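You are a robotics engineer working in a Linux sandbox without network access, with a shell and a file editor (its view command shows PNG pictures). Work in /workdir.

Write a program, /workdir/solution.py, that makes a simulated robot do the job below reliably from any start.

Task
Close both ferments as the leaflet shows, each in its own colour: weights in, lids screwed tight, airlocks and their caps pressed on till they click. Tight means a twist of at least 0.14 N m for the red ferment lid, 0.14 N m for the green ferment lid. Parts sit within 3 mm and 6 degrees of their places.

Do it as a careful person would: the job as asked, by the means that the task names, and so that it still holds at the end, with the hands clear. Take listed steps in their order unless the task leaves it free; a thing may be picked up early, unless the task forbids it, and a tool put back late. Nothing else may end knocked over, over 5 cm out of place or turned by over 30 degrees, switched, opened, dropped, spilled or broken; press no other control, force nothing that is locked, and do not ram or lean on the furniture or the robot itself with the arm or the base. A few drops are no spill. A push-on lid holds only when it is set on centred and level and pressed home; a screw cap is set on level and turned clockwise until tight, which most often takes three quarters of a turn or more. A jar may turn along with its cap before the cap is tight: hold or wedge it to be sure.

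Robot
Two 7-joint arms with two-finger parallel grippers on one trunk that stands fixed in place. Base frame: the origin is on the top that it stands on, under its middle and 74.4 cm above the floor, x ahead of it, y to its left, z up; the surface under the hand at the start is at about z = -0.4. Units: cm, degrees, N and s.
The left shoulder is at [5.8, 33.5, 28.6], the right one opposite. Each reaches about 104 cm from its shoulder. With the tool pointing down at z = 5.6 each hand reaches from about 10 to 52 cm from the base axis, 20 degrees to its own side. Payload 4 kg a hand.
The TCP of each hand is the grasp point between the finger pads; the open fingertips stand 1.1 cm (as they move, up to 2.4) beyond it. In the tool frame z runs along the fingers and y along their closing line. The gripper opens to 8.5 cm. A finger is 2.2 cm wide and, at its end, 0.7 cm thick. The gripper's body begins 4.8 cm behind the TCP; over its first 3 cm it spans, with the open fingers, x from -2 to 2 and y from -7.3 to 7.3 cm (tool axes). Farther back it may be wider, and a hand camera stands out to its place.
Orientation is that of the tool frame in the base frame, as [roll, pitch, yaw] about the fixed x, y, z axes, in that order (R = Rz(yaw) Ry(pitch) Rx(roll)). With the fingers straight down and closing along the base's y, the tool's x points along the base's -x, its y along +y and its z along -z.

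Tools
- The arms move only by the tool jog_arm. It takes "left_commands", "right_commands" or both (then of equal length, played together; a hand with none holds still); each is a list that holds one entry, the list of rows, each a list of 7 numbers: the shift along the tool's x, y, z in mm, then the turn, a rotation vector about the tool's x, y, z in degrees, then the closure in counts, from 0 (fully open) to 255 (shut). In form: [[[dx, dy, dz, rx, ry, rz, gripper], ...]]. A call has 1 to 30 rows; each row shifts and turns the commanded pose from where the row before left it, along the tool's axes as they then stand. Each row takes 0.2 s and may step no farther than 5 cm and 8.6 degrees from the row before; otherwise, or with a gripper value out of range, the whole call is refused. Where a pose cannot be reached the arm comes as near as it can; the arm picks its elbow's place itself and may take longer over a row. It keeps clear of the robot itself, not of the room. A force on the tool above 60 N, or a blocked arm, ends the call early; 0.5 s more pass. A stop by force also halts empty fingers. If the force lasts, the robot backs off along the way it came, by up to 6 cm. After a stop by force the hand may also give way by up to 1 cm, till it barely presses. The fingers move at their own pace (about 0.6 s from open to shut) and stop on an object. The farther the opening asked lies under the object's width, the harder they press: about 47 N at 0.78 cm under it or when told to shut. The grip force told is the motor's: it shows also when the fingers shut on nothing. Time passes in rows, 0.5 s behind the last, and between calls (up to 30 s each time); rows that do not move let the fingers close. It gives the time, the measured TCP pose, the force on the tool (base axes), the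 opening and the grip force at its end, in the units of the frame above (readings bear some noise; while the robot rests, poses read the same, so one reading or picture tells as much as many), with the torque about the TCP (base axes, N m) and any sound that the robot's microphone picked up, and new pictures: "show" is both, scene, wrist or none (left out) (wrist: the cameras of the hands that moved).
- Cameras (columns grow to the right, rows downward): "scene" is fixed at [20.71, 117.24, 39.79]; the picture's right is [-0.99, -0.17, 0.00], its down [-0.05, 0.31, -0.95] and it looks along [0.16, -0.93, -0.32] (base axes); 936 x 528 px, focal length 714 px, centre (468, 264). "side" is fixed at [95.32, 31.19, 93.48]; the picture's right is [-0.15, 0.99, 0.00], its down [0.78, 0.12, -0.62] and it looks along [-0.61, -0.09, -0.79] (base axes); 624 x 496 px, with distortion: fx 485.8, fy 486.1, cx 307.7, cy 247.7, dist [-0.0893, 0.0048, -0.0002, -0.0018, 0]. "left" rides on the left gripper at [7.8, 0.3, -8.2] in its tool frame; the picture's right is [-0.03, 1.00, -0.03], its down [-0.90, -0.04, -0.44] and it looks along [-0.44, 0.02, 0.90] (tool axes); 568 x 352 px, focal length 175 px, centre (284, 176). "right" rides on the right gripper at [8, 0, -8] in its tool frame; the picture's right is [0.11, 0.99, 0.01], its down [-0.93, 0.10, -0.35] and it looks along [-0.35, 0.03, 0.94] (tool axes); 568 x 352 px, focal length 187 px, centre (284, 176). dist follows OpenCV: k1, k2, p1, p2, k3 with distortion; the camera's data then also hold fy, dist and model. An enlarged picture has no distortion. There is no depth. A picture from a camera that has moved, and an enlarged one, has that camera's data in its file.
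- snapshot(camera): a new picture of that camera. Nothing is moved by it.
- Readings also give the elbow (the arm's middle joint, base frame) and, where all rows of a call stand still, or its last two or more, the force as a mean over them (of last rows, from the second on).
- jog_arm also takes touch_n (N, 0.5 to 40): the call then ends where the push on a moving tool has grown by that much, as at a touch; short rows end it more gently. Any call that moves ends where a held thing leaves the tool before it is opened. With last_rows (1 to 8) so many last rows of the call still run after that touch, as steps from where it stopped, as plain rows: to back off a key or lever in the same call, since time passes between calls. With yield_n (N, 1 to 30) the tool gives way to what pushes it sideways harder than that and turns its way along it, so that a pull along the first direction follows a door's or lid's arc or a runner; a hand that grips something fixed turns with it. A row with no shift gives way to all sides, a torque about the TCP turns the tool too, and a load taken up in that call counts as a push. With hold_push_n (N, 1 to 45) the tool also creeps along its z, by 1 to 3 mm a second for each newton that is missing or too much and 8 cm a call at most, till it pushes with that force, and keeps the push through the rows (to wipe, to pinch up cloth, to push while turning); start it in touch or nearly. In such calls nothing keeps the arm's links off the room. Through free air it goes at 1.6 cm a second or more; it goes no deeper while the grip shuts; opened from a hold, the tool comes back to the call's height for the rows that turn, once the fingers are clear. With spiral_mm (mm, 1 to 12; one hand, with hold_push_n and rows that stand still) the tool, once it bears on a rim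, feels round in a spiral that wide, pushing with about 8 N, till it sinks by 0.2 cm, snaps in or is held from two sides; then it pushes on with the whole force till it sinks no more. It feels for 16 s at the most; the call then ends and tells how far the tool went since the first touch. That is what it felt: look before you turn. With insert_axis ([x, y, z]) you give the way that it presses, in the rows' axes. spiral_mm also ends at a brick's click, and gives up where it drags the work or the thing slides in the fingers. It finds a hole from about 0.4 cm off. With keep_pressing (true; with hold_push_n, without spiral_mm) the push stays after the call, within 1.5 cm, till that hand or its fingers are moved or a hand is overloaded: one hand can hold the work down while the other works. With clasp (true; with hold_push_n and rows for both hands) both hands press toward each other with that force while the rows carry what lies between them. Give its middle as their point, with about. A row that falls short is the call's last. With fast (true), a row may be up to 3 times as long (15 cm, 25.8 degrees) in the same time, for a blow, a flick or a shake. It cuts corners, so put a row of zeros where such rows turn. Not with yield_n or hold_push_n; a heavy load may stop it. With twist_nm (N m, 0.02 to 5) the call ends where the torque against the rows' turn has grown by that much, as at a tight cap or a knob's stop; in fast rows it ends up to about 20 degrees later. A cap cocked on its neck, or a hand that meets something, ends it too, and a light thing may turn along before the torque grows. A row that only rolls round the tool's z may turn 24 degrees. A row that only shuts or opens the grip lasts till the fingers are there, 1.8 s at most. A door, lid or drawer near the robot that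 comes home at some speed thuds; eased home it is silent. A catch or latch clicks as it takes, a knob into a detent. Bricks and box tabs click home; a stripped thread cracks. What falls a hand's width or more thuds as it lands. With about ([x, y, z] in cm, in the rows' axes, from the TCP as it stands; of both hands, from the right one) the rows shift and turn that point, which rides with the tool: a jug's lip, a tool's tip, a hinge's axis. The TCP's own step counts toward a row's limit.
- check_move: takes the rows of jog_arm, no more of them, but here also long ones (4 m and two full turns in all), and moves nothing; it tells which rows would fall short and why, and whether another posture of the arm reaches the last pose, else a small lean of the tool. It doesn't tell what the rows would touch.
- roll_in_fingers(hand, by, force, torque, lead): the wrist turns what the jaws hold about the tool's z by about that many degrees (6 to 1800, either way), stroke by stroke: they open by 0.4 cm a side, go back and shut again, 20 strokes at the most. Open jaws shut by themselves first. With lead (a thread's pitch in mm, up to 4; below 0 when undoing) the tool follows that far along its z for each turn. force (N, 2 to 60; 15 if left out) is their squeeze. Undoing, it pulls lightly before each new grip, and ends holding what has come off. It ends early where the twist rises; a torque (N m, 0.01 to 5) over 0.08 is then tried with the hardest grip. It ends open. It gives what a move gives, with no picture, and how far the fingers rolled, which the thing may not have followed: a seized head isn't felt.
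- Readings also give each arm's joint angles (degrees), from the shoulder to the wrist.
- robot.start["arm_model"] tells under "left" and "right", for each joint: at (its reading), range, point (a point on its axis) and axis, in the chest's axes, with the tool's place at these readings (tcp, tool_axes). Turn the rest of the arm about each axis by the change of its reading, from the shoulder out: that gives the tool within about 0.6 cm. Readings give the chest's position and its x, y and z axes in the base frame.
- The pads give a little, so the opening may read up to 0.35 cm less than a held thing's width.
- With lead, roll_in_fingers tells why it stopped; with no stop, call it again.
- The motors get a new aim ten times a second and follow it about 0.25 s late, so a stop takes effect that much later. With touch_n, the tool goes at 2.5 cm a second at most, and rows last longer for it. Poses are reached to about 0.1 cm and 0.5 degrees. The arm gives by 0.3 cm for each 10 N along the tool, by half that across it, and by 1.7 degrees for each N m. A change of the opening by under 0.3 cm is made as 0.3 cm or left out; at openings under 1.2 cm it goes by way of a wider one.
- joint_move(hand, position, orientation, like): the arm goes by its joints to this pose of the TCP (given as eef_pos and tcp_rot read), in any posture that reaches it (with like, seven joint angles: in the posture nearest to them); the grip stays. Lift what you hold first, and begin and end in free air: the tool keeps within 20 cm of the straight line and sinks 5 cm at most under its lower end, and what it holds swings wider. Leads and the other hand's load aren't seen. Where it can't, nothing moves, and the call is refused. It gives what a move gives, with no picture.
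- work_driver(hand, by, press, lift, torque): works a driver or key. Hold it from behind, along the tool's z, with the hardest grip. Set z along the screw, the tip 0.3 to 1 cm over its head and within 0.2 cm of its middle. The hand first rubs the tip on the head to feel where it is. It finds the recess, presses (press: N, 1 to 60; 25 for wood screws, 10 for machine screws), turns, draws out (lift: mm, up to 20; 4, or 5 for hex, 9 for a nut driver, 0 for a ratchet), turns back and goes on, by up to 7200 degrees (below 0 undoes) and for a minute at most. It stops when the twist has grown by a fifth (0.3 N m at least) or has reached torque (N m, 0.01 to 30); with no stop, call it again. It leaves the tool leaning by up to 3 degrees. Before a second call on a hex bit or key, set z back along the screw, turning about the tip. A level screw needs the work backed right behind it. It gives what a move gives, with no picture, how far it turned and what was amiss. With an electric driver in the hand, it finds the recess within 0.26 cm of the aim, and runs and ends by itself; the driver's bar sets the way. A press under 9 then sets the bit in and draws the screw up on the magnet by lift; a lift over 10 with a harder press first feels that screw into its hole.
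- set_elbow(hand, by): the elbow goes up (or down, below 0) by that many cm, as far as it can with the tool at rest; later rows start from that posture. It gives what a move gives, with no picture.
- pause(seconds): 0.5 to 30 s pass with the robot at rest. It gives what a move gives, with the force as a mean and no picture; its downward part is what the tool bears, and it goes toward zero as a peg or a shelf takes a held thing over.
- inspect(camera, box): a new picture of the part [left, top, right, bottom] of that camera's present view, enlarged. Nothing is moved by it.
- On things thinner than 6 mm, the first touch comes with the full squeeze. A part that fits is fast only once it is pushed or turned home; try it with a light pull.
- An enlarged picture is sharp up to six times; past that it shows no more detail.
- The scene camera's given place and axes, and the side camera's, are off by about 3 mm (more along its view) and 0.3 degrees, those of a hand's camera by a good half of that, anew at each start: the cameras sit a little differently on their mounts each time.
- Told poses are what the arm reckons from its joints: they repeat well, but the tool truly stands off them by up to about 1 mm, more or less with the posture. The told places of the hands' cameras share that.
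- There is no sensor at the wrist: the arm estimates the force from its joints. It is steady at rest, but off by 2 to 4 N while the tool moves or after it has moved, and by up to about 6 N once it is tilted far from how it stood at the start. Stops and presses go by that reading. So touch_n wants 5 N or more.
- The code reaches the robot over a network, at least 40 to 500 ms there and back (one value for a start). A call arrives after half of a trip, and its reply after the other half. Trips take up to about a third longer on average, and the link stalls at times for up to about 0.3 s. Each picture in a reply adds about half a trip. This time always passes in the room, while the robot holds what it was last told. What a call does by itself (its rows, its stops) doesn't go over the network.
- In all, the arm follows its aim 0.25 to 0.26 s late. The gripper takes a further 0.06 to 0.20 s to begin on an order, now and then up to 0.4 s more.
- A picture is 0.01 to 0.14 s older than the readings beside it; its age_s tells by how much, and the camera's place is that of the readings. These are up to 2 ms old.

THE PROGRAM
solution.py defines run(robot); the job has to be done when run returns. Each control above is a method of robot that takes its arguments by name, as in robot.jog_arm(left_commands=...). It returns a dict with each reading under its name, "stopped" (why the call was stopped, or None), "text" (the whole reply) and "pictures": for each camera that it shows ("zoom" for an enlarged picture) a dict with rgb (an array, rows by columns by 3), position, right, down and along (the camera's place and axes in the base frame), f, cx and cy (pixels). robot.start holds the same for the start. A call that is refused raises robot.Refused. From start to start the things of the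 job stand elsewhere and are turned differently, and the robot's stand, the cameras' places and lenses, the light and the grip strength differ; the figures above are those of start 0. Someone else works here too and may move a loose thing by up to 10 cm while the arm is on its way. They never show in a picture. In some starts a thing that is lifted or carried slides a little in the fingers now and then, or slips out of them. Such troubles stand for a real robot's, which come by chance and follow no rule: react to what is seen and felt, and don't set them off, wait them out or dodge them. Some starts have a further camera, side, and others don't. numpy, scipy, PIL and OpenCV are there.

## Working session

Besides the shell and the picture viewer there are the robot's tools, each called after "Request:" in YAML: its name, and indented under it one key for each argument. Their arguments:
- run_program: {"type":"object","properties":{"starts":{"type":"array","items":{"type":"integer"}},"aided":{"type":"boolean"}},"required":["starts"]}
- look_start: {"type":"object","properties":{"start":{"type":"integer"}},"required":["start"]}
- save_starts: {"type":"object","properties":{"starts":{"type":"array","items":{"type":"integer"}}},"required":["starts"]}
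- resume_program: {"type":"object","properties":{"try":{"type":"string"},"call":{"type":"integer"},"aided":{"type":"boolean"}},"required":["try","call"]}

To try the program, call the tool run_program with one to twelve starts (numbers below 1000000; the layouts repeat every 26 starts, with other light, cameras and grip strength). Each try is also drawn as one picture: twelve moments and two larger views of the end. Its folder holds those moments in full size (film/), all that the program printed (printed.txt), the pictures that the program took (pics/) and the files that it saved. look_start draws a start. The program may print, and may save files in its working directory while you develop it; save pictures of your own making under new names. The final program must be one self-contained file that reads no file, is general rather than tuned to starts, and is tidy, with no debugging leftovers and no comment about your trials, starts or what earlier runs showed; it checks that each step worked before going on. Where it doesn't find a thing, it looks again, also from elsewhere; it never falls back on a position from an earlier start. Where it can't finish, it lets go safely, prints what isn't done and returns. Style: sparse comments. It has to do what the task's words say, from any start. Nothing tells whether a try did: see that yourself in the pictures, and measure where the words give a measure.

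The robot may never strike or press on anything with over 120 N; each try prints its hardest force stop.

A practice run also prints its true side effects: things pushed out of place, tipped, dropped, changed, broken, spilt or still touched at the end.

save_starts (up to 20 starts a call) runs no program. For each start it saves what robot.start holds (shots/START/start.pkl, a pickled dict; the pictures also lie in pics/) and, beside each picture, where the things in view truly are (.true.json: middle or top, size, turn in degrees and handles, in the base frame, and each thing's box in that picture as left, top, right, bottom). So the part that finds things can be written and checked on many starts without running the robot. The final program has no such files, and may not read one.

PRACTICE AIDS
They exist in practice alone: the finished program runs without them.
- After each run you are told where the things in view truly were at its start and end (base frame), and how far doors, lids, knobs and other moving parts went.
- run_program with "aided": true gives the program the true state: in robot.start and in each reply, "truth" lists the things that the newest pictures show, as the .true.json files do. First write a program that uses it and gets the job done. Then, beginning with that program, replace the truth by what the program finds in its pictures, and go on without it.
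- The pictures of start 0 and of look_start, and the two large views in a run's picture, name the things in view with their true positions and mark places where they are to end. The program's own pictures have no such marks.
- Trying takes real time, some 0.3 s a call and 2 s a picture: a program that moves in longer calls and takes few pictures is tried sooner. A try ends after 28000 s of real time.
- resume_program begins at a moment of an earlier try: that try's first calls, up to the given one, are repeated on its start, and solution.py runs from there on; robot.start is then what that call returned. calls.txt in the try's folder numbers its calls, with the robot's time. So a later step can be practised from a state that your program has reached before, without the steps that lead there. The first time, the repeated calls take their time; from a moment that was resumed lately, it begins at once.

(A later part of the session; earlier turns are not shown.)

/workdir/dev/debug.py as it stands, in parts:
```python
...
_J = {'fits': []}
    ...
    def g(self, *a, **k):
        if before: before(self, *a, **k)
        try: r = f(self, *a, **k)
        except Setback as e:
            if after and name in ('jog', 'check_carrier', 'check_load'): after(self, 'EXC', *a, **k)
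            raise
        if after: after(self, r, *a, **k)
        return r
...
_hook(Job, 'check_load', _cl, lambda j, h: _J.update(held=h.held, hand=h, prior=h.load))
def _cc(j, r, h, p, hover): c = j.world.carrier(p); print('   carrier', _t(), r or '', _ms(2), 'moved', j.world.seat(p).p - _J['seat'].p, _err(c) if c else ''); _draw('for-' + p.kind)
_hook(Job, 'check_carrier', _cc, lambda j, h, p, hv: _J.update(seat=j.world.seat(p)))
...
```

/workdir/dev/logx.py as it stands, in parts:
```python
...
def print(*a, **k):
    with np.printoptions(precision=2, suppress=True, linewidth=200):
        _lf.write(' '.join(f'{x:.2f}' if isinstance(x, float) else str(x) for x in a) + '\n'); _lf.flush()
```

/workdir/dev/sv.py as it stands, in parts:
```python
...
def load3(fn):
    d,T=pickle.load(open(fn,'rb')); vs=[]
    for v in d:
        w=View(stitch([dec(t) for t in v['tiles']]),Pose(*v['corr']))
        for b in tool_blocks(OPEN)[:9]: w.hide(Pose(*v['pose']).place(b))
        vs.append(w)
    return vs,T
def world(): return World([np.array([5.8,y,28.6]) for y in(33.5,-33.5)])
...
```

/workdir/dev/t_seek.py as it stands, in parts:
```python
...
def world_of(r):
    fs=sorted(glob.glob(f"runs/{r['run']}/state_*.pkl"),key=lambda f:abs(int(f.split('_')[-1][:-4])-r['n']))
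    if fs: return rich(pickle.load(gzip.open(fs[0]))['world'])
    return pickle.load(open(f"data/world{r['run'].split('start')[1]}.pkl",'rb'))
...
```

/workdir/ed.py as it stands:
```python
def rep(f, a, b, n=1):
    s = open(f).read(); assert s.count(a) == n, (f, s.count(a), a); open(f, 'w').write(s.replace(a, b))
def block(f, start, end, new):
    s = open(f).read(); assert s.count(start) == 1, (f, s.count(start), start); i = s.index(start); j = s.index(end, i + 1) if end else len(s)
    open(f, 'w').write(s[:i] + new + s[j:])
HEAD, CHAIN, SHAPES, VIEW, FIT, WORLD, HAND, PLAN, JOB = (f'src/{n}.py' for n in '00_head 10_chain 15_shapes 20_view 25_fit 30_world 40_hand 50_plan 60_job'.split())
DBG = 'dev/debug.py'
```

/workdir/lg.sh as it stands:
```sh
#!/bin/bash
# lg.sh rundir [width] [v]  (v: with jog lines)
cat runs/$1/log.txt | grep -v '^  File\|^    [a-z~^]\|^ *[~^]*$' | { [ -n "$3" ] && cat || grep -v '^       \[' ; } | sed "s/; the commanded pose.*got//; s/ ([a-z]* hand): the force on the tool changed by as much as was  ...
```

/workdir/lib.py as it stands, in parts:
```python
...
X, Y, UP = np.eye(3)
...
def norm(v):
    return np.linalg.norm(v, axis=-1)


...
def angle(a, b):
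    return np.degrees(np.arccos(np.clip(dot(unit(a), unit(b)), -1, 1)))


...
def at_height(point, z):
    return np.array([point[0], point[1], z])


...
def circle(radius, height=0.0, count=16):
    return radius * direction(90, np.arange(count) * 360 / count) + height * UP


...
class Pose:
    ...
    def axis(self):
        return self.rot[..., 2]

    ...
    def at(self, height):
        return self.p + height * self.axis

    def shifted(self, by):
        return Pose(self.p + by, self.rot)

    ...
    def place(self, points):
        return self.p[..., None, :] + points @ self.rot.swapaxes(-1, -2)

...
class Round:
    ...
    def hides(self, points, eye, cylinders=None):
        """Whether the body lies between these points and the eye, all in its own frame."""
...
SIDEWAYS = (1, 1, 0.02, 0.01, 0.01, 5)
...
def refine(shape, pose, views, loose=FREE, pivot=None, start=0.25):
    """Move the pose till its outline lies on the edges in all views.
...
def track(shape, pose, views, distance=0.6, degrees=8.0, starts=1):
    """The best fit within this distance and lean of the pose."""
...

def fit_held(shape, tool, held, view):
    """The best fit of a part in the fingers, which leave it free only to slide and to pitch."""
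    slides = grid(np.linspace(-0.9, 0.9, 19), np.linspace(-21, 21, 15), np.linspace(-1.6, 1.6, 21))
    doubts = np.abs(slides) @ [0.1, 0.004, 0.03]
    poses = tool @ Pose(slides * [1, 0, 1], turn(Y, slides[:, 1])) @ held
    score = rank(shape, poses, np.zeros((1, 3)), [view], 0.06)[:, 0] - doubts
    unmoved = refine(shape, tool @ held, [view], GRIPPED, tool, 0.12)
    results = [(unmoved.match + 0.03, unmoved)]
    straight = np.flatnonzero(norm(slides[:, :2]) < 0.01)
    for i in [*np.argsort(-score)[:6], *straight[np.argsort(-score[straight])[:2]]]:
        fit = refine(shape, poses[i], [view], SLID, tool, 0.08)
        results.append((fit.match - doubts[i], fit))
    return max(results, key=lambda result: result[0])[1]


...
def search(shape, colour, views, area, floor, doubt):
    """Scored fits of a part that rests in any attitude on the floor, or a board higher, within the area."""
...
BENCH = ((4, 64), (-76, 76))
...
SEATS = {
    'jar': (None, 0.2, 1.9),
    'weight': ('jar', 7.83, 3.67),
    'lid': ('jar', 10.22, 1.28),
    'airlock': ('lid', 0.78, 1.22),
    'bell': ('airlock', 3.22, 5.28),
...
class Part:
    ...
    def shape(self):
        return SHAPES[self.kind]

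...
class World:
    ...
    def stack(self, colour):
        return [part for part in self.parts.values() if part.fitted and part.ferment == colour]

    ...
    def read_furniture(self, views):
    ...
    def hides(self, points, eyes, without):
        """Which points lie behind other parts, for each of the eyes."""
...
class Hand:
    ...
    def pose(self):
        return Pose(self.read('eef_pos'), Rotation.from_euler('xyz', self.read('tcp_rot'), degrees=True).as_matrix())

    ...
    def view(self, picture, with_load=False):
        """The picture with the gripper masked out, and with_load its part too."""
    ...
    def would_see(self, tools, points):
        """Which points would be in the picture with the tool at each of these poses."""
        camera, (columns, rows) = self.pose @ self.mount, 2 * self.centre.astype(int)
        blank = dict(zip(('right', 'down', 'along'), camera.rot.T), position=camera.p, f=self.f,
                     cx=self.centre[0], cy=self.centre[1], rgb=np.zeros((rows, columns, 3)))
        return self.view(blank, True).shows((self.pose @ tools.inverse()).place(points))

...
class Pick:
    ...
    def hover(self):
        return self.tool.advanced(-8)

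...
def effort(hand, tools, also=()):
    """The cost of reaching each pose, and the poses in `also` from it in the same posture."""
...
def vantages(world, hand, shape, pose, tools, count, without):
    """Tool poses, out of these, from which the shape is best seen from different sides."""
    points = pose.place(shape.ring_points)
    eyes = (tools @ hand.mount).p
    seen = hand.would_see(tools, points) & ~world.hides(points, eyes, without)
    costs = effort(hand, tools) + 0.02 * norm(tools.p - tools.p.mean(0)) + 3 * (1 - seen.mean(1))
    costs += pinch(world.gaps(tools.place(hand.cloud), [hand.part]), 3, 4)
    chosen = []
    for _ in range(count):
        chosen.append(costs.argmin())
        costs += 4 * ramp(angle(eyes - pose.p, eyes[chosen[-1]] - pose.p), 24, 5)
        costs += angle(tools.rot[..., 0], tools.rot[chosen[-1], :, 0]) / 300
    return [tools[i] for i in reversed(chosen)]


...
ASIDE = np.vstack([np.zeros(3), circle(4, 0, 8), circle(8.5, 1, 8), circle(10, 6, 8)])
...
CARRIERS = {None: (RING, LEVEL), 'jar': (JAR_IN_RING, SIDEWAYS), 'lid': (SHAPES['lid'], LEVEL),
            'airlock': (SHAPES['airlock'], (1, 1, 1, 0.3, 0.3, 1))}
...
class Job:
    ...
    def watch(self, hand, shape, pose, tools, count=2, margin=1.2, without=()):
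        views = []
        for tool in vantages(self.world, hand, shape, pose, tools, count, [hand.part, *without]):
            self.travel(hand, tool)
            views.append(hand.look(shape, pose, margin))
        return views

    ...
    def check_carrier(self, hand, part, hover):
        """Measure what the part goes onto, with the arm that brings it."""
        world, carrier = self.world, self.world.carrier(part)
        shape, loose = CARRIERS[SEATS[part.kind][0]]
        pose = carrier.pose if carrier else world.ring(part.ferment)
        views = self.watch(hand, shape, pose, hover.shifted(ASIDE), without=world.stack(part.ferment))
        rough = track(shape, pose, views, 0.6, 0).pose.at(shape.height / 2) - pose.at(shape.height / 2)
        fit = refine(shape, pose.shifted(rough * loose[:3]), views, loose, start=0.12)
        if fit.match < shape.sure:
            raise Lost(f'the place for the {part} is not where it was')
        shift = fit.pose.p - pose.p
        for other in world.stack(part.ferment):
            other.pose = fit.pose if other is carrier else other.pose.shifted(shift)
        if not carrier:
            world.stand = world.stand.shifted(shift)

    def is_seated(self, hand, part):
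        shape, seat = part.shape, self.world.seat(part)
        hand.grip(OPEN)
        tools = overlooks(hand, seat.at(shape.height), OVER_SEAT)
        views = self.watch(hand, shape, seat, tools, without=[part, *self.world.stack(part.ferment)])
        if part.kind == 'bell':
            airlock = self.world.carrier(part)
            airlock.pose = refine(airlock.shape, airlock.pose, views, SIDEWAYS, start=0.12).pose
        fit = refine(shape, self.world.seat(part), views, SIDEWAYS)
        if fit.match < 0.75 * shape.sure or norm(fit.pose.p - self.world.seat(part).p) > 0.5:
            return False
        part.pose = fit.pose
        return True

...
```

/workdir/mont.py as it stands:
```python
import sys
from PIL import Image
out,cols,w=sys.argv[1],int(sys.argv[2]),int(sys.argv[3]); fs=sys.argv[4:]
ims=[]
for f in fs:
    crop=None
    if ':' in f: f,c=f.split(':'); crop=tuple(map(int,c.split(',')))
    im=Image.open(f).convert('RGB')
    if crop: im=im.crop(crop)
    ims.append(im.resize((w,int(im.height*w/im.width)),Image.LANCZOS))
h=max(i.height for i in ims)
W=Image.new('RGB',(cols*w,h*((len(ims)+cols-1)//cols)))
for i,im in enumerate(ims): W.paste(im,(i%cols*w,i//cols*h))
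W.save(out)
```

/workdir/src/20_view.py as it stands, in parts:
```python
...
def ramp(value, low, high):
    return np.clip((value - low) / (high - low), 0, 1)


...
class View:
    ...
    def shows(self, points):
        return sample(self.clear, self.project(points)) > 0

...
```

```bash
cd /workdir && for r in 022_start9 022_start12; do ./lg.sh $r 200 v | sed -n '/== red bell/,/== green bell/p' | cut -c1-150; done;  for r in 022_start{9,6,11,12,13,14,15}; do ./lg.sh $r 200 | sed -n '/== red bell/,/== red cap/p' | grep "seated\|DONE"; done
```

```text
[420 619s] 1042r == red bell
 end open 0.64 m 0.81 0.76
 end open -0.17 m 0.70 0.78
 ends [428 636s] at [39.81 32.52 0.55] tilt 88.6 err [ 0.01 -0.08 0.15] true tilt 89 [0.81, 0.7]
 confirm [432 640s] True [0.76] m 0.73 0.79 0.70 at [39.88 32.58 0.54] tilt 88.4 err [ 0.08 -0.02 0.14] true tilt 89 
 pick [433 641s] left cost 2.55 lean 90.00 tooltilt 1.63 open 4.30 [ -5. 23. -7. 123. 6. 32. -8.]
 [438 646s] l 5 t8 [41.03 32.63 2.41] F [ 0. -1.4 1.4] Mz -0.01 w 4.28 0.10 j7 -9 
 [439 647s] l 1 [41.03 32.62 2.41] F [ 0. -1.3 1.5] Mz 0.00 w 2.09 50.20 j7 -9 
 taken m 0.75
 carrier [446 661s] m 0.62 0.49 moved [-0.42 -0.13 -0.05] at [20.41 -4.79 16. ] tilt 0.0 err [-0.39 -0.09 -0.1 ] true tilt 0
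 load [448 662s] m 0.63 0.66 0.66 moved [ 0.05 -0.03 0.07] 0.56 at [20.35 -4.82 24.68] tilt 0.6 err [0.05 0.08 0.18] true tilt 1
 [452 667s] l 11 t8 [22.18 -3.97 21.5 ] F [-1.3 1.5 3.9] Mz 0.41 w 2.09 49.60 j7 -29 short 3.46
 [456 671s] l 1 [22.07 -3.92 21.49] F [-1.4 2.5 4.5] Mz 0.51 w 3.51 0.10 j7 -29 
 [458 673s] l 1 [26.19 -2. 21.41] F [-1.8 0.1 1.1] Mz 0.19 w 8.53 0.20 j7 -31 
 seated [463 683s] True m 0.64 [0.3 0.11 0. ]
 [468 692s] l 15 t5 [22.72 -4.06 21.18] F [ 1. -0.2 1.9] Mz 0.10 w 3.56 0.10 j7 -1 ["stopped in row 15 TOUCH"]
 [469 693s] l 4 t5 [22.73 -4.07 21.18] F [ 0.9 -0.4 1.7] Mz 0.09 w 3.56 0.10 j7 -1 ["stopped in row 4 TOUCH"]
 [470 698s] l 24 {'hold_push_n': 6} [22.37 -4.18 20.97] F [1.6 0.1 5.9] Mz 0.05 w 3.60 1.00 j7 -3 
 [473 703s] l 1 [22.43 -4.16 25.73] F [ 0. -1.1 -1. ] Mz -0.09 w 8.53 0.00 j7 -2 
 seated [477 706s] True m 0.62 [0.37 0.08 0. ]
 [481 715s] l 16 t5 [23.07 -4.37 21.17] F [0. 0.6 2.2] Mz 0.21 w 3.49 0.10 j7 4 ["stopped in row 16 TOUCH"]
 [482 716s] l 4 t5 [23.05 -4.38 21.17] F [-0.2 0.6 2. ] Mz 0.17 w 3.49 0.00 j7 4 ["stopped in row 4 TOUCH"]
 [483 722s] l 24 {'hold_push_n': 6} [22.77 -4.45 21.16] F [1.6 3.2 5.8] Mz 0.15 w 3.49 0.60 j7 3 
 [486 725s] l 1 [22.71 -4.43 25.89] F [ 1. -0.1 -1. ] Mz -0.08 w 8.48 0.10 j7 5 
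 seated [491 730s] True m 0.61 [-0.02 0.04 0. ]
 DONE [491 730s] true foot on carrier [-0.1 0. 3.25] tilt 0 yaw 130.00 -34.00
[491 730s] 1168r == green bell
[419 765s] 1209r == red bell
 end open 0.60 m 0.85 0.72
 end open 0.07 m 0.72 0.73
 ends [426 783s] at [40.64 35.62 0.95] tilt 87.1 err [-0.06 0.12 0.05] true tilt 89 [0.85, 0.74]
 confirm [432 795s] True [0.88] m 0.88 0.88 0.85 at [40.71 35.41 0.87] tilt 88.7 err [ 0.01 -0.09 -0.03] true tilt 89 
 pick [433 797s] left cost 1.72 lean 90.00 tooltilt 1.30 open 4.30 [-14. 24. -12. 121. 10. 36. 95.]
 [438 804s] l 5 t8 [40.87 36.55 2.67] F [ 1.9 -1. -1.4] Mz -0.03 w 4.27 0.20 j7 90 
 [439 806s] l 1 [40.88 36.56 2.7 ] F [ 1.9 -1.2 -1.4] Mz -0.04 w 2.09 29.60 j7 90 
 taken m 0.85
 carrier [445 817s] m 0.68 0.69 moved [-0.12 0.04 -0. ] at [25.28 -7.61 16.61] tilt 0.0 err [-0.12 -0.01 0.01] true tilt 0
 load [447 820s] m 0.81 0.90 0.89 moved [-0.04 -0.01 -0. ] 0.08 at [25.21 -7.61 25.26] tilt 0.1 err [ 0.01 -0.01 -0.04] true tilt 0
 [451 827s] l 11 t8 [26.45 -6.33 22.17] F [ 2.4 -0.2 -0.6] Mz -0.35 w 2.09 29.70 j7 -19 short 3.52
 [455 832s] l 1 [26.47 -6.24 22.17] F [ 2.1 -0.9 -1.2] Mz -0.46 w 3.53 0.10 j7 -19 
 [457 836s] l 1 [29.55 -2.81 22.2 ] F [ 1.6 -0.8 -1.3] Mz -0.47 w 8.52 0.10 j7 -20 
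 seated [463 847s] True m 0.66 [-0.18 0.02 -0. ]
 [468 858s] l 15 t5 [27.52 -7.89 21.69] F [ 0.8 -2. 0.8] Mz -0.08 w 3.48 0.10 j7 29 ["stopped in row 15 TOUCH"]
 [469 860s] l 3 t5 [27.54 -7.8 21.71] F [ 0.1 -2. 0.6] Mz -0.16 w 3.48 0.10 j7 29 ["stopped in row 3 TOUCH"]
 [470 866s] l 24 {'hold_push_n': 6} [27.72 -7.91 21.67] F [0.7 0.5 6.1] Mz -0.13 w 3.53 1.20 j7 29 
 [473 872s] l 1 [27.79 -7.86 26.18] F [ 0.6 -1.6 -1.4] Mz -0.19 w 8.52 0.10 j7 29 
 seated [477 877s] True m 0.65 [ 0.25 -0.05 -0. ]
 [482 888s] l 16 t5 [27.72 -8.2 21.68] F [ 0.1 -0.4 -0.2] Mz -0.13 w 3.53 0.00 j7 34 ["stopped in row 16 TOUCH"]
 [483 890s] l 3 t5 [27.71 -8.19 21.7 ] F [-0.2 -1.1 0.2] Mz -0.10 w 3.53 0.30 j7 34 ["stopped in row 3 TOUCH"]
 [484 896s] l 24 {'hold_push_n': 6} [27.32 -8.21 21.64] F [1.1 0. 4.6] Mz -0.17 w 3.55 0.60 j7 33 
 [487 902s] l 1 [27.39 -8.09 26.36] F [-0.3 -0.9 -1.2] Mz -0.21 w 8.52 0.10 j7 34 
 seated [491 906s] True m 0.65 [ 0.09 -0.11 -0. ]
 DONE [491 906s] true foot on carrier [ 0.1 -0.1 3.25] tilt 0 yaw -134.00 -51.00
[491 906s] 1359r == green bell
 seated [463 683s] True m 0.64 [0.3 0.11 0. ]
 seated [477 706s] True m 0.62 [0.37 0.08 0. ]
 seated [491 730s] True m 0.61 [-0.02 0.04 0. ]
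 DONE [491 730s] true foot on carrier [-0.1 0. 3.25] tilt 0 yaw 130.00 -34.00
 seated [527 780s] True m 0.64 [ 0.07 -0.17 0. ]
 seated [541 803s] True m 0.65 [ 0.07 -0.13 -0. ]
 DONE [541 803s] true foot on carrier [ 0.1 -0.1 3.25] tilt 0 yaw -96.00 -24.00
 seated [483 813s] True m 0.69 [-0.01 0.16 0. ]
 DONE [483 813s] true foot on carrier [0. 0.2 3.15] tilt 0 yaw 55.00 17.00
 seated [515 868s] True m 0.68 [-0.07 0.03 0. ]
 DONE [515 868s] true foot on carrier [-0.1 0. 3.15] tilt 0 yaw 161.00 -109.00
 seated [871 1575s] True m 0.66 [0.03 0.07 0. ]
 DONE [871 1575s] true foot on carrier [0. 0.1 3.25] tilt 0 yaw -113.00 -5.00
 seated [463 847s] True m 0.66 [-0.18 0.02 -0. ]
 seated [477 877s] True m 0.65 [ 0.25 -0.05 -0. ]
 seated [491 906s] True m 0.65 [ 0.09 -0.11 -0. ]
 DONE [491 906s] true foot on carrier [ 0.1 -0.1 3.25] tilt 0 yaw -134.00 -51.00
 seated [526 972s] True m 0.69 [ 0.01 -0. -0. ]
 DONE [526 972s] true foot on carrier [0. 0. 3.25] tilt 0 yaw 86.00 -37.00
 seated [484 733s] True m 0.63 [0.17 0.12 0. ]
 seated [496 755s] True m 0.57 [0.14 0.07 0. ]
 DONE [496 755s] true foot on carrier [0.1 0.1 3.15] tilt 0 yaw -66.00 -49.00
 seated [529 796s] True m 0.68 [-0.11 -0.03 0. ]
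 DONE [529 796s] true foot on carrier [-0.1 -0.1 3.15] tilt 0 yaw 57.00 -38.00
 seated [523 760s] True m 0.66 [ 0.05 -0.01 0. ]
 DONE [523 760s] true foot on carrier [0.1 0. 3.25] tilt 0 yaw 43.00 125.00
 seated [555 797s] True m 0.69 [ 0.01 -0.04 -0. ]
 DONE [555 797s] true foot on carrier [ 0. -0.1 3.25] tilt 0 yaw -40.00 -80.00
 seated [490 814s] True m 0.62 [0.08 0.05 0. ]
 DONE [490 814s] true foot on carrier [0.1 0. 3.15] tilt 0 yaw -117.00 -46.00
 seated [526 872s] True m 0.69 [-0.04 -0.04 -0. ]
 DONE [526 872s] true foot on carrier [-0.1 -0.1 3.15] tilt 0 yaw 48.00 -153.00
```

```bash
cd /workdir && python3 mont.py tmp/b.png 4 300 runs/022_start9/dbg/04{46,63,77,91}* runs/022_start12/dbg/04{45,63}*; grep -h "carrier" runs/02[02]*/log.txt runs/018*/log.txt | awk '{print}' | grep -o "m [0-9. ]*moved.*" | python3 -c "
import sys,re
for l in sys.stdin:
    m=re.search(r'err \[(.*?)\]',l)
    if m:
        e=list(map(float,m[1].split()))
        if (e[0]**2+e[1]**2)**.5>.14: print(l.strip())
"
```

```text
m 0.87 0.86 moved [ 0.31 -0.16  0.16] at [ 20.26 -22.18  11.96] tilt 0.0 err [0.16 0.02 0.06] true tilt 0
m 0.61 0.61 moved [-0.03 -0.06 -0.01] at [ 29.84 -13.81   6.38] tilt 0.0 err [ 0.14 -0.01  0.08] true tilt 0
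m 0.85 0.85 moved [0.02 0.14 0.1 ] at [ 29.77 -13.62  11.92] tilt 0.0 err [0.17 0.08 0.12] true tilt 0
m 0.85 0.85 moved [-0.09 -0.35 -0.22] at [ 29.68 -13.97  15.73] tilt 0.1 err [-0.02 -0.17 -0.17] true tilt 0
m 0.83 0.83 moved [ 0.03 -0.01  0.04] at [ 29.7  -13.97  15.76] tilt 0.0 err [ 0.   -0.17 -0.14] true tilt 0
m 0.44 0.53 moved [ 0.09 -0.12 -0.01] at [32.17 -9.93  6.91] tilt 0.0 err [ 0.17 -0.03  0.01] true tilt 0
m 0.65 0.61 moved [0.03 0.16 0.05] at [17.82 13.71  7.02] tilt 0.0 err [ 0.12  0.11 -0.08] true tilt 0
m 0.87 0.87 moved [0.18 0.07 0.1 ] at [24.82  4.79 12.66] tilt 0.0 err [ 0.12 -0.11  0.06] true tilt 0
m 0.82 0.82 moved [-0.06 -0.1  -0.1 ] at [20.01 -4.88 16.15] tilt 0.1 err [ 0.01 -0.18 -0.15] true tilt 0
m 0.81 0.81 moved [-0.05 -0.15 -0.08] at [ 18.99 -16.04  16.18] tilt 0.1 err [-0.01 -0.14 -0.12] true tilt 0
m 0.62 0.59 moved [ 0.01  0.05 -0.03] at [27.16 -6.9   6.54] tilt 0.0 err [0.16 0.1  0.04] true tilt 0
m 0.65 0.64 moved [0.03 0.03 0.  ] at [ 20.91 -16.18   6.52] tilt 0.0 err [0.11 0.12 0.02] true tilt 0
m 0.87 0.88 moved [-0.11 -0.18  0.01] at [27.05 -7.08 12.02] tilt 0.0 err [0.15 0.02 0.02] true tilt 0
m 0.62 0.49 moved [-0.42 -0.13 -0.05] at [20.41 -4.79 16.  ] tilt 0.0 err [-0.39 -0.09 -0.1 ] true tilt 0
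m 0.83 0.83 moved [ 0.08 -0.1  -0.21] at [19.38  6.85 16.52] tilt 0.3 err [-0.02 -0.15 -0.08] true tilt 0
```

View /workdir/tmp/b.png

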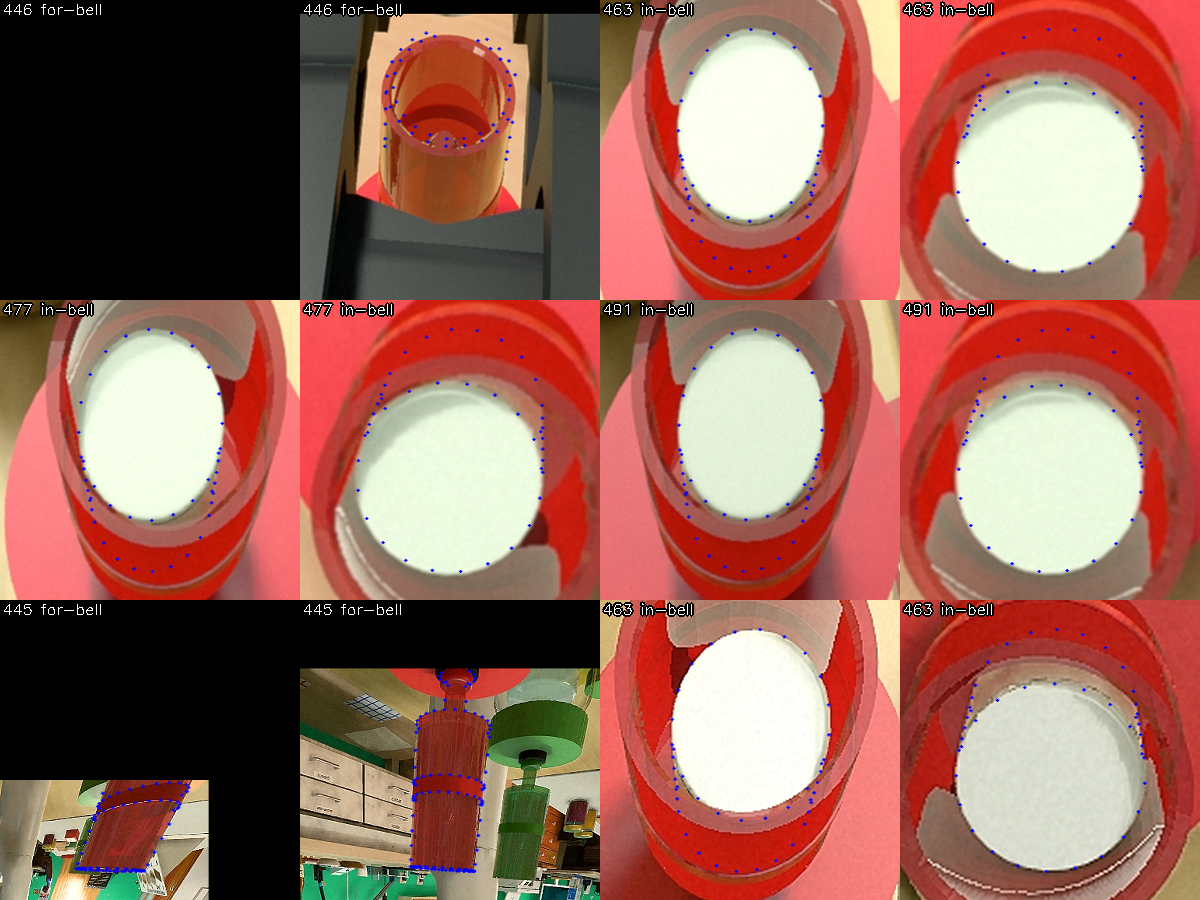

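```bash
cd /workdir && cat > tmp/e.py <<'EOF'
from ed import *
rep(FIT, """def fit_held(""", """def realign(shape, pose, views, loose):
    \"\"\"The best fit of something that stands as before, but may have been nudged.\"\"\"
    rough = track(shape, pose, views, 0.6, 0).pose.at(shape.height / 2) - pose.at(shape.height / 2)
    fits = [refine(shape, pose.shifted(shift), views, loose, start=0.12)
            for shift in (0, rough * loose[:3], *circle(0.3, 0, 4))]
    return max(fits, key=lambda fit: fit.match - 0.1 * norm(fit.pose.p - pose.p))


def fit_held(""")
rep(JOB, """        views = self.watch(hand, shape, pose, hover.shifted(ASIDE), without=world.stack(part.ferment))
        rough = track(shape, pose, views, 0.6, 0).pose.at(shape.height / 2) - pose.at(shape.height / 2)
        fit = refine(shape, pose.shifted(rough * loose[:3]), views, loose, start=0.12)
""", """        back = -11 * at_height(hover.axis, 0.3 * norm(hover.axis[:2]))
        tools = hover.shifted(np.vstack([ASIDE, ASIDE + back]))
        fit = realign(shape, pose, self.watch(hand, shape, pose, tools, without=world.stack(part.ferment)), loose)
""")
rep(JOB, "refine(airlock.shape, airlock.pose, views, SIDEWAYS, start=0.12).pose", "realign(airlock.shape, airlock.pose, views, SIDEWAYS).pose")
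rep(PLAN, """    seen = hand.would_see(tools, points) & ~world.hides(points, eyes, without)
    costs = effort(hand, tools) + 0.02 * norm(tools.p - tools.p.mean(0)) + 3 * (1 - seen.mean(1))
""", """    seen = np.mean(hand.would_see(tools, points) & ~world.hides(points, eyes, without), axis=1)
    costs = effort(hand, tools) + 0.02 * norm(tools.p - tools.p.mean(0)) + 3 * (1 - seen + ramp(seen, 0.3, 0))
""")
rep(DBG, "def _cc(", "_realign = realign\ndef realign(shape, pose, views, loose):\n    f = _realign(shape, pose, views, loose); _J['fits'].append((shape, f, views)); return f\ndef _cc(")
EOF
PYTHONPATH=. python3 tmp/e.py; cat tmp/c1.txt tmp/c2.txt
```

```text
a0 7s 59s 2 True [-0.04  0.08  0.16] green ferment's cap e0.17 13/27; cap0.00 cap0.56 cap0.56 cap0.00
a2 6s 47s 2 True [-0.   -0.16 -0.09]
a4 6s 44s 2 True [ 0.    0.12 -0.05]
a6 5s 49s 2 True [ 0.02  0.17 -0.13]
a8 6s 61s 2 True [-0.06 -0.12  0.01] red ferment's cap e0.24 11/28; cap0.00 cap0.54
a11 6s 49s 2 True [-0.11 -0.01  0.07]
a13 6s 50s 2 True [0.09 0.08 0.12]
a19 6s 46s 2 True [-0.19  0.26 -0.02]
b14 6s 48s 2 True [0.03 0.09 0.07] red ferment's cap e0.19 38/0;
b33 6s 50s 2 True [-0.11 -0.1  -0.1 ]
a1 7s 59s 2 True [-0.03 -0.07 -0.09] red ferment's cap e0.40 15/32; cap0.48 cap0.00
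a3 6s 46s 2 True [-0.02  0.05 -0.  ]
a5 6s 47s 2 True [0.05 0.   0.11]
a7 6s 47s 2 True [-0.03  0.01  0.03]
a9 6s 50s 2 True [-0.12 -0.13  0.01]
a12 6s 53s 2 True [-0.14  0.15 -0.02]
a17 6s 56s 2 True [-0.19 -0.06  0.13] red ferment's cap e0.22 17/31; cap0.59 cap0.00
b10 5s 43s 2 True [ 0.01 -0.08 -0.05]
b15 6s 59s 2 True [ 0.11 -0.09  0.11] airlock0.00 airlock0.44
b37 6s 50s 2 True [ 0.01 -0.06  0.02]
```

```bash
cd /workdir && tail -n +11 tmp/c1.txt; tail -n +11 tmp/c2.txt; cat > tmp/t6.py <<'EOF'
from dev.sv import *
for r in fits('02[02]*','for-'):
    j=world_of(r); kind=r['tag'][4:]; p=j.parts[r['part'].split()[0],kind]; S,loose=CARRIERS[SEATS[kind][0]]
    seen=[float(v.shows(r['pose'].place(S.ring_points)).mean()) for v in r['views']]
    if min(seen)<.5: print(r['run'],r['n'],kind,np.round(seen,2),round(r['match'],2))
EOF
./py tmp/t6.py
```

```text
b18 7s 50s 2 True [-0.02  0.02  0.08] red ferment's cap e0.50 2/29; cap0.55 cap0.00
018_start17 6s 53s 2 True [-0.16 -0.06  0.16] red ferment's cap e0.18 16/31; cap0.60 cap0.00
019_start3 6s 50s 2 True [-0.03  0.09  0.02]
020_start2 6s 48s 2 True [ 0.01 -0.17 -0.09] green ferment's bell e0.34 10/0;
020_start5 6s 53s 2 True [0.06 0.06 0.02]
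020_start8 6s 59s 2 True [-0.02 -0.1   0.04] red ferment's cap e0.24 8/28; cap0.00 cap0.55
022_start12 6s 51s 2 True [-0.14  0.16 -0.  ]
022_start14 6s 44s 2 True [0.04 0.04 0.06] red ferment's cap e0.19 37/0;
022_start6 5s 50s 2 True [ 0.06  0.2  -0.08]
018_start16 6s 48s 2 True [-0.1  -0.   -0.03]
018_start1 6s 52s 2 True [-0.09 -0.07 -0.07] red ferment's cap e0.34 16/32; cap0.50 cap0.00
019_start8 6s 54s 2 True [-0.04 -0.14  0.02]
020_start4 6s 47s 2 True [ 0.08  0.13 -0.02] red ferment's cap e0.28 2/31;
020_start7 6s 53s 2 True [-0.03  0.05  0.  ]
022_start11 6s 50s 2 True [-0.09 -0.02  0.05]
022_start13 6s 49s 2 True [0.08 0.08 0.12]
022_start15 6s 53s 2 True [ 0.1  -0.08  0.1 ] airlock0.00 airlock0.42
022_start9 6s 44s 2 True [-0.09 -0.13  0.05]
020_start7 149 jar [0.   0.06] 0.76
022_start13 470 bell [0.13 0.63] 0.62
022_start9 371 airlock [0.37 0.53] 0.84
022_start9 446 bell [0.   0.45] 0.49
```

```bash
cd /workdir && cat > tmp/t6.py <<'EOF'
from dev.sv import *
import collections
M=collections.defaultdict(list)
for pat in ('018*','02[02]*'):
  for r in fits(pat): M[r['tag']].append((round(float(r['match']),2),r['run'][1:3]+'s'+r['run'][9:],r['n']))
for k in sorted(M): print(k,len(M[k]),sorted(M[k])[:5])
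EOF
./py tmp/t6.py
cat > tmp/t7.py <<'EOF'
from dev.sv import *
for name,vs,T in [(f,*load3(f'data/sv_{f}_0.pkl')) for f in sys.argv[1:]]:
    w=world(); w.read_furniture(vs); p=w.parts['red','cap']; S=p.shape
    t=[t for t in T if KN.get(t['name'])==(p.kind,p.colour)][0]; c=np.array(t['centre'])
    near = sorted((view for view in vs if view.shows(c)), key=lambda view: norm(view.eye - c))[:4]
    res=list(search(S,'red',vs,BENCH,w.table,lambda p:0))
    print(name,t['tilt'],[(round(float(f.match),2),round(angle(f.pose.axis,UP))) for s,f in res if norm(f.pose.p-c)<3])
    f=max(res,key=lambda r:r[0])[1]; g=track(S,f.pose,near,.6,33,6); print('  ',g.match,angle(g.pose.axis,UP))
EOF
./py tmp/t7.py 018_start1 020_start4; ./py tmp/t7.py 020_start8 022_start14 018_start17
```

```text
end 10 [(0.66, '18s17', 500), (0.72, '22s12', 426), (0.72, '22s13', 451), (0.73, '22s12', 426), (0.74, '18s17', 500)]
for-airlock 30 [(0.63, '18s1', 492), (0.73, '20s2', 457), (0.74, '22s15', 450), (0.75, '22s15', 421), (0.8, '20s7', 438)]
for-bell 29 [(0.49, '22s9', 446), (0.53, '18s17', 518), (0.62, '22s13', 470), (0.69, '22s12', 445), (0.81, '18s1', 591)]
for-cap 29 [(0.79, '22s9', 580), (0.81, '22s15', 600), (0.82, '20s7', 565), (0.83, '18s16', 548), (0.83, '20s7', 611)]
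for-jar 32 [(0.5, '20s7', 111), (0.66, '20s4', 132), (0.67, '18s16', 102), (0.67, '20s8', 142), (0.68, '20s5', 103)]
for-lid 29 [(0.48, '20s2', 341), (0.5, '18s17', 271), (0.5, '20s4', 369), (0.52, '22s11', 718), (0.53, '18s1', 376)]
for-weight 30 [(0.51, '22s9', 210), (0.52, '20s4', 239), (0.52, '22s9', 172), (0.53, '22s13', 164), (0.55, '18s1', 221)]
held-airlock 29 [(0.5, '18s1', 552), (0.53, '18s1', 522), (0.57, '20s4', 426), (0.59, '20s8', 474), (0.6, '18s17', 453)]
held-bell 29 [(0.49, '20s2', 525), (0.56, '22s14', 509), (0.58, '20s7', 504), (0.58, '22s15', 513), (0.63, '18s16', 496)]
held-cap 44 [(0.53, '18s1', 670), (0.54, '18s1', 710), (0.54, '18s16', 576), (0.57, '18s16', 550), (0.59, '18s17', 607)]
held-jar 31 [(0.36, '22s6', 106), (0.43, '18s1', 148), (0.44, '22s11', 142), (0.46, '22s14', 144), (0.46, '22s15', 137)]
held-lid 43 [(0.42, '18s1', 378), (0.7, '18s1', 269), (0.8, '22s9', 244), (0.81, '20s2', 343), (0.81, '22s13', 325)]
held-weight 38 [(0.66, '22s11', 168), (0.68, '20s5', 167), (0.76, '22s14', 169), (0.77, '18s1', 223), (0.78, '20s4', 214)]
in-bell 35 [(0.57, '20s8', 599), (0.57, '22s13', 496), (0.61, '18s1', 607), (0.61, '22s9', 491), (0.62, '22s15', 490)]
in-cap 23 [(0.74, '22s13', 628), (0.74, '22s15', 627), (0.74, '22s6', 610), (0.78, '22s11', 902), (0.79, '22s9', 656)]
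in-jar 30 [(0.5, '22s15', 150), (0.53, '18s1', 123), (0.53, '22s11', 121), (0.56, '20s4', 149), (0.56, '22s14', 125)]
in-weight 29 [(0.67, '18s17', 197), (0.71, '20s8', 212), (0.72, '22s15', 233), (0.73, '18s16', 188), (0.73, '20s5', 210)]
loc-airlock 31 [(0.16, '22s14', 396), (0.58, '18s1', 483), (0.59, '20s5', 450), (0.6, '22s14', 409), (0.61, '22s11', 806)]
loc-bell 31 [(0.7, '22s9', 432), (0.79, '20s8', 534), (0.8, '18s1', 578), (0.8, '20s2', 508), (0.8, '22s6', 491)]
loc-cap 53 [(0.55, '20s2', 613), (0.75, '18s1', 654), (0.76, '22s13', 583), (0.77, '18s1', 651), (0.77, '20s5', 555)]
loc-jar 33 [(0.44, '20s7', 104), (0.47, '22s11', 94), (0.5, '22s14', 98), (0.51, '18s17', 101), (0.53, '20s7', 135)]
loc-lid 46 [(0.79, '18s1', 260), (0.81, '20s5', 353), (0.82, '20s7', 272), (0.83, '20s4', 265), (0.83, '22s15', 237)]
loc-weight 44 [(0.18, '22s11', 378), (0.19, '22s11', 698), (0.5, '22s11', 287), (0.79, '18s17', 222), (0.79, '22s11', 159)]
seek-airlock 1 [(0.62, '22s14', 405)]
seek-bell 1 [(0.88, '22s14', 489)]
seek-cap 1 [(0.82, '20s2', 623)]
seek-jar 1 [(0.57, '20s7', 120)]
seek-lid 2 [(0.86, '20s5', 264), (0.91, '22s15', 317)]
seek-weight 4 [(0.29, '22s11', 393), (0.38, '22s11', 296), (0.82, '20s2', 175), (0.82, '20s4', 169)]
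018_start1 32 [(0.51, 16), (0.46, 29), (0.38, 12)]
   0.5981474202430852 31.459086621473734
020_start4 31 [(0.61, 2), (0.54, 27), (0.46, 10)]
   0.7128471391126167 31.550817259904747
020_start8 28 [(0.55, 8), (0.49, 23), (0.44, 14)]
   0.6274945933412331 25.46504694719659
022_start14 0 [(0.56, 43), (0.55, 45), (0.72, 37)]
   0.8030562447243352 0.22449730009063806
018_start17 31 [(0.56, 27), (0.6, 16), (0.47, 18)]
   0.7209894361058493 30.719797550753636
```

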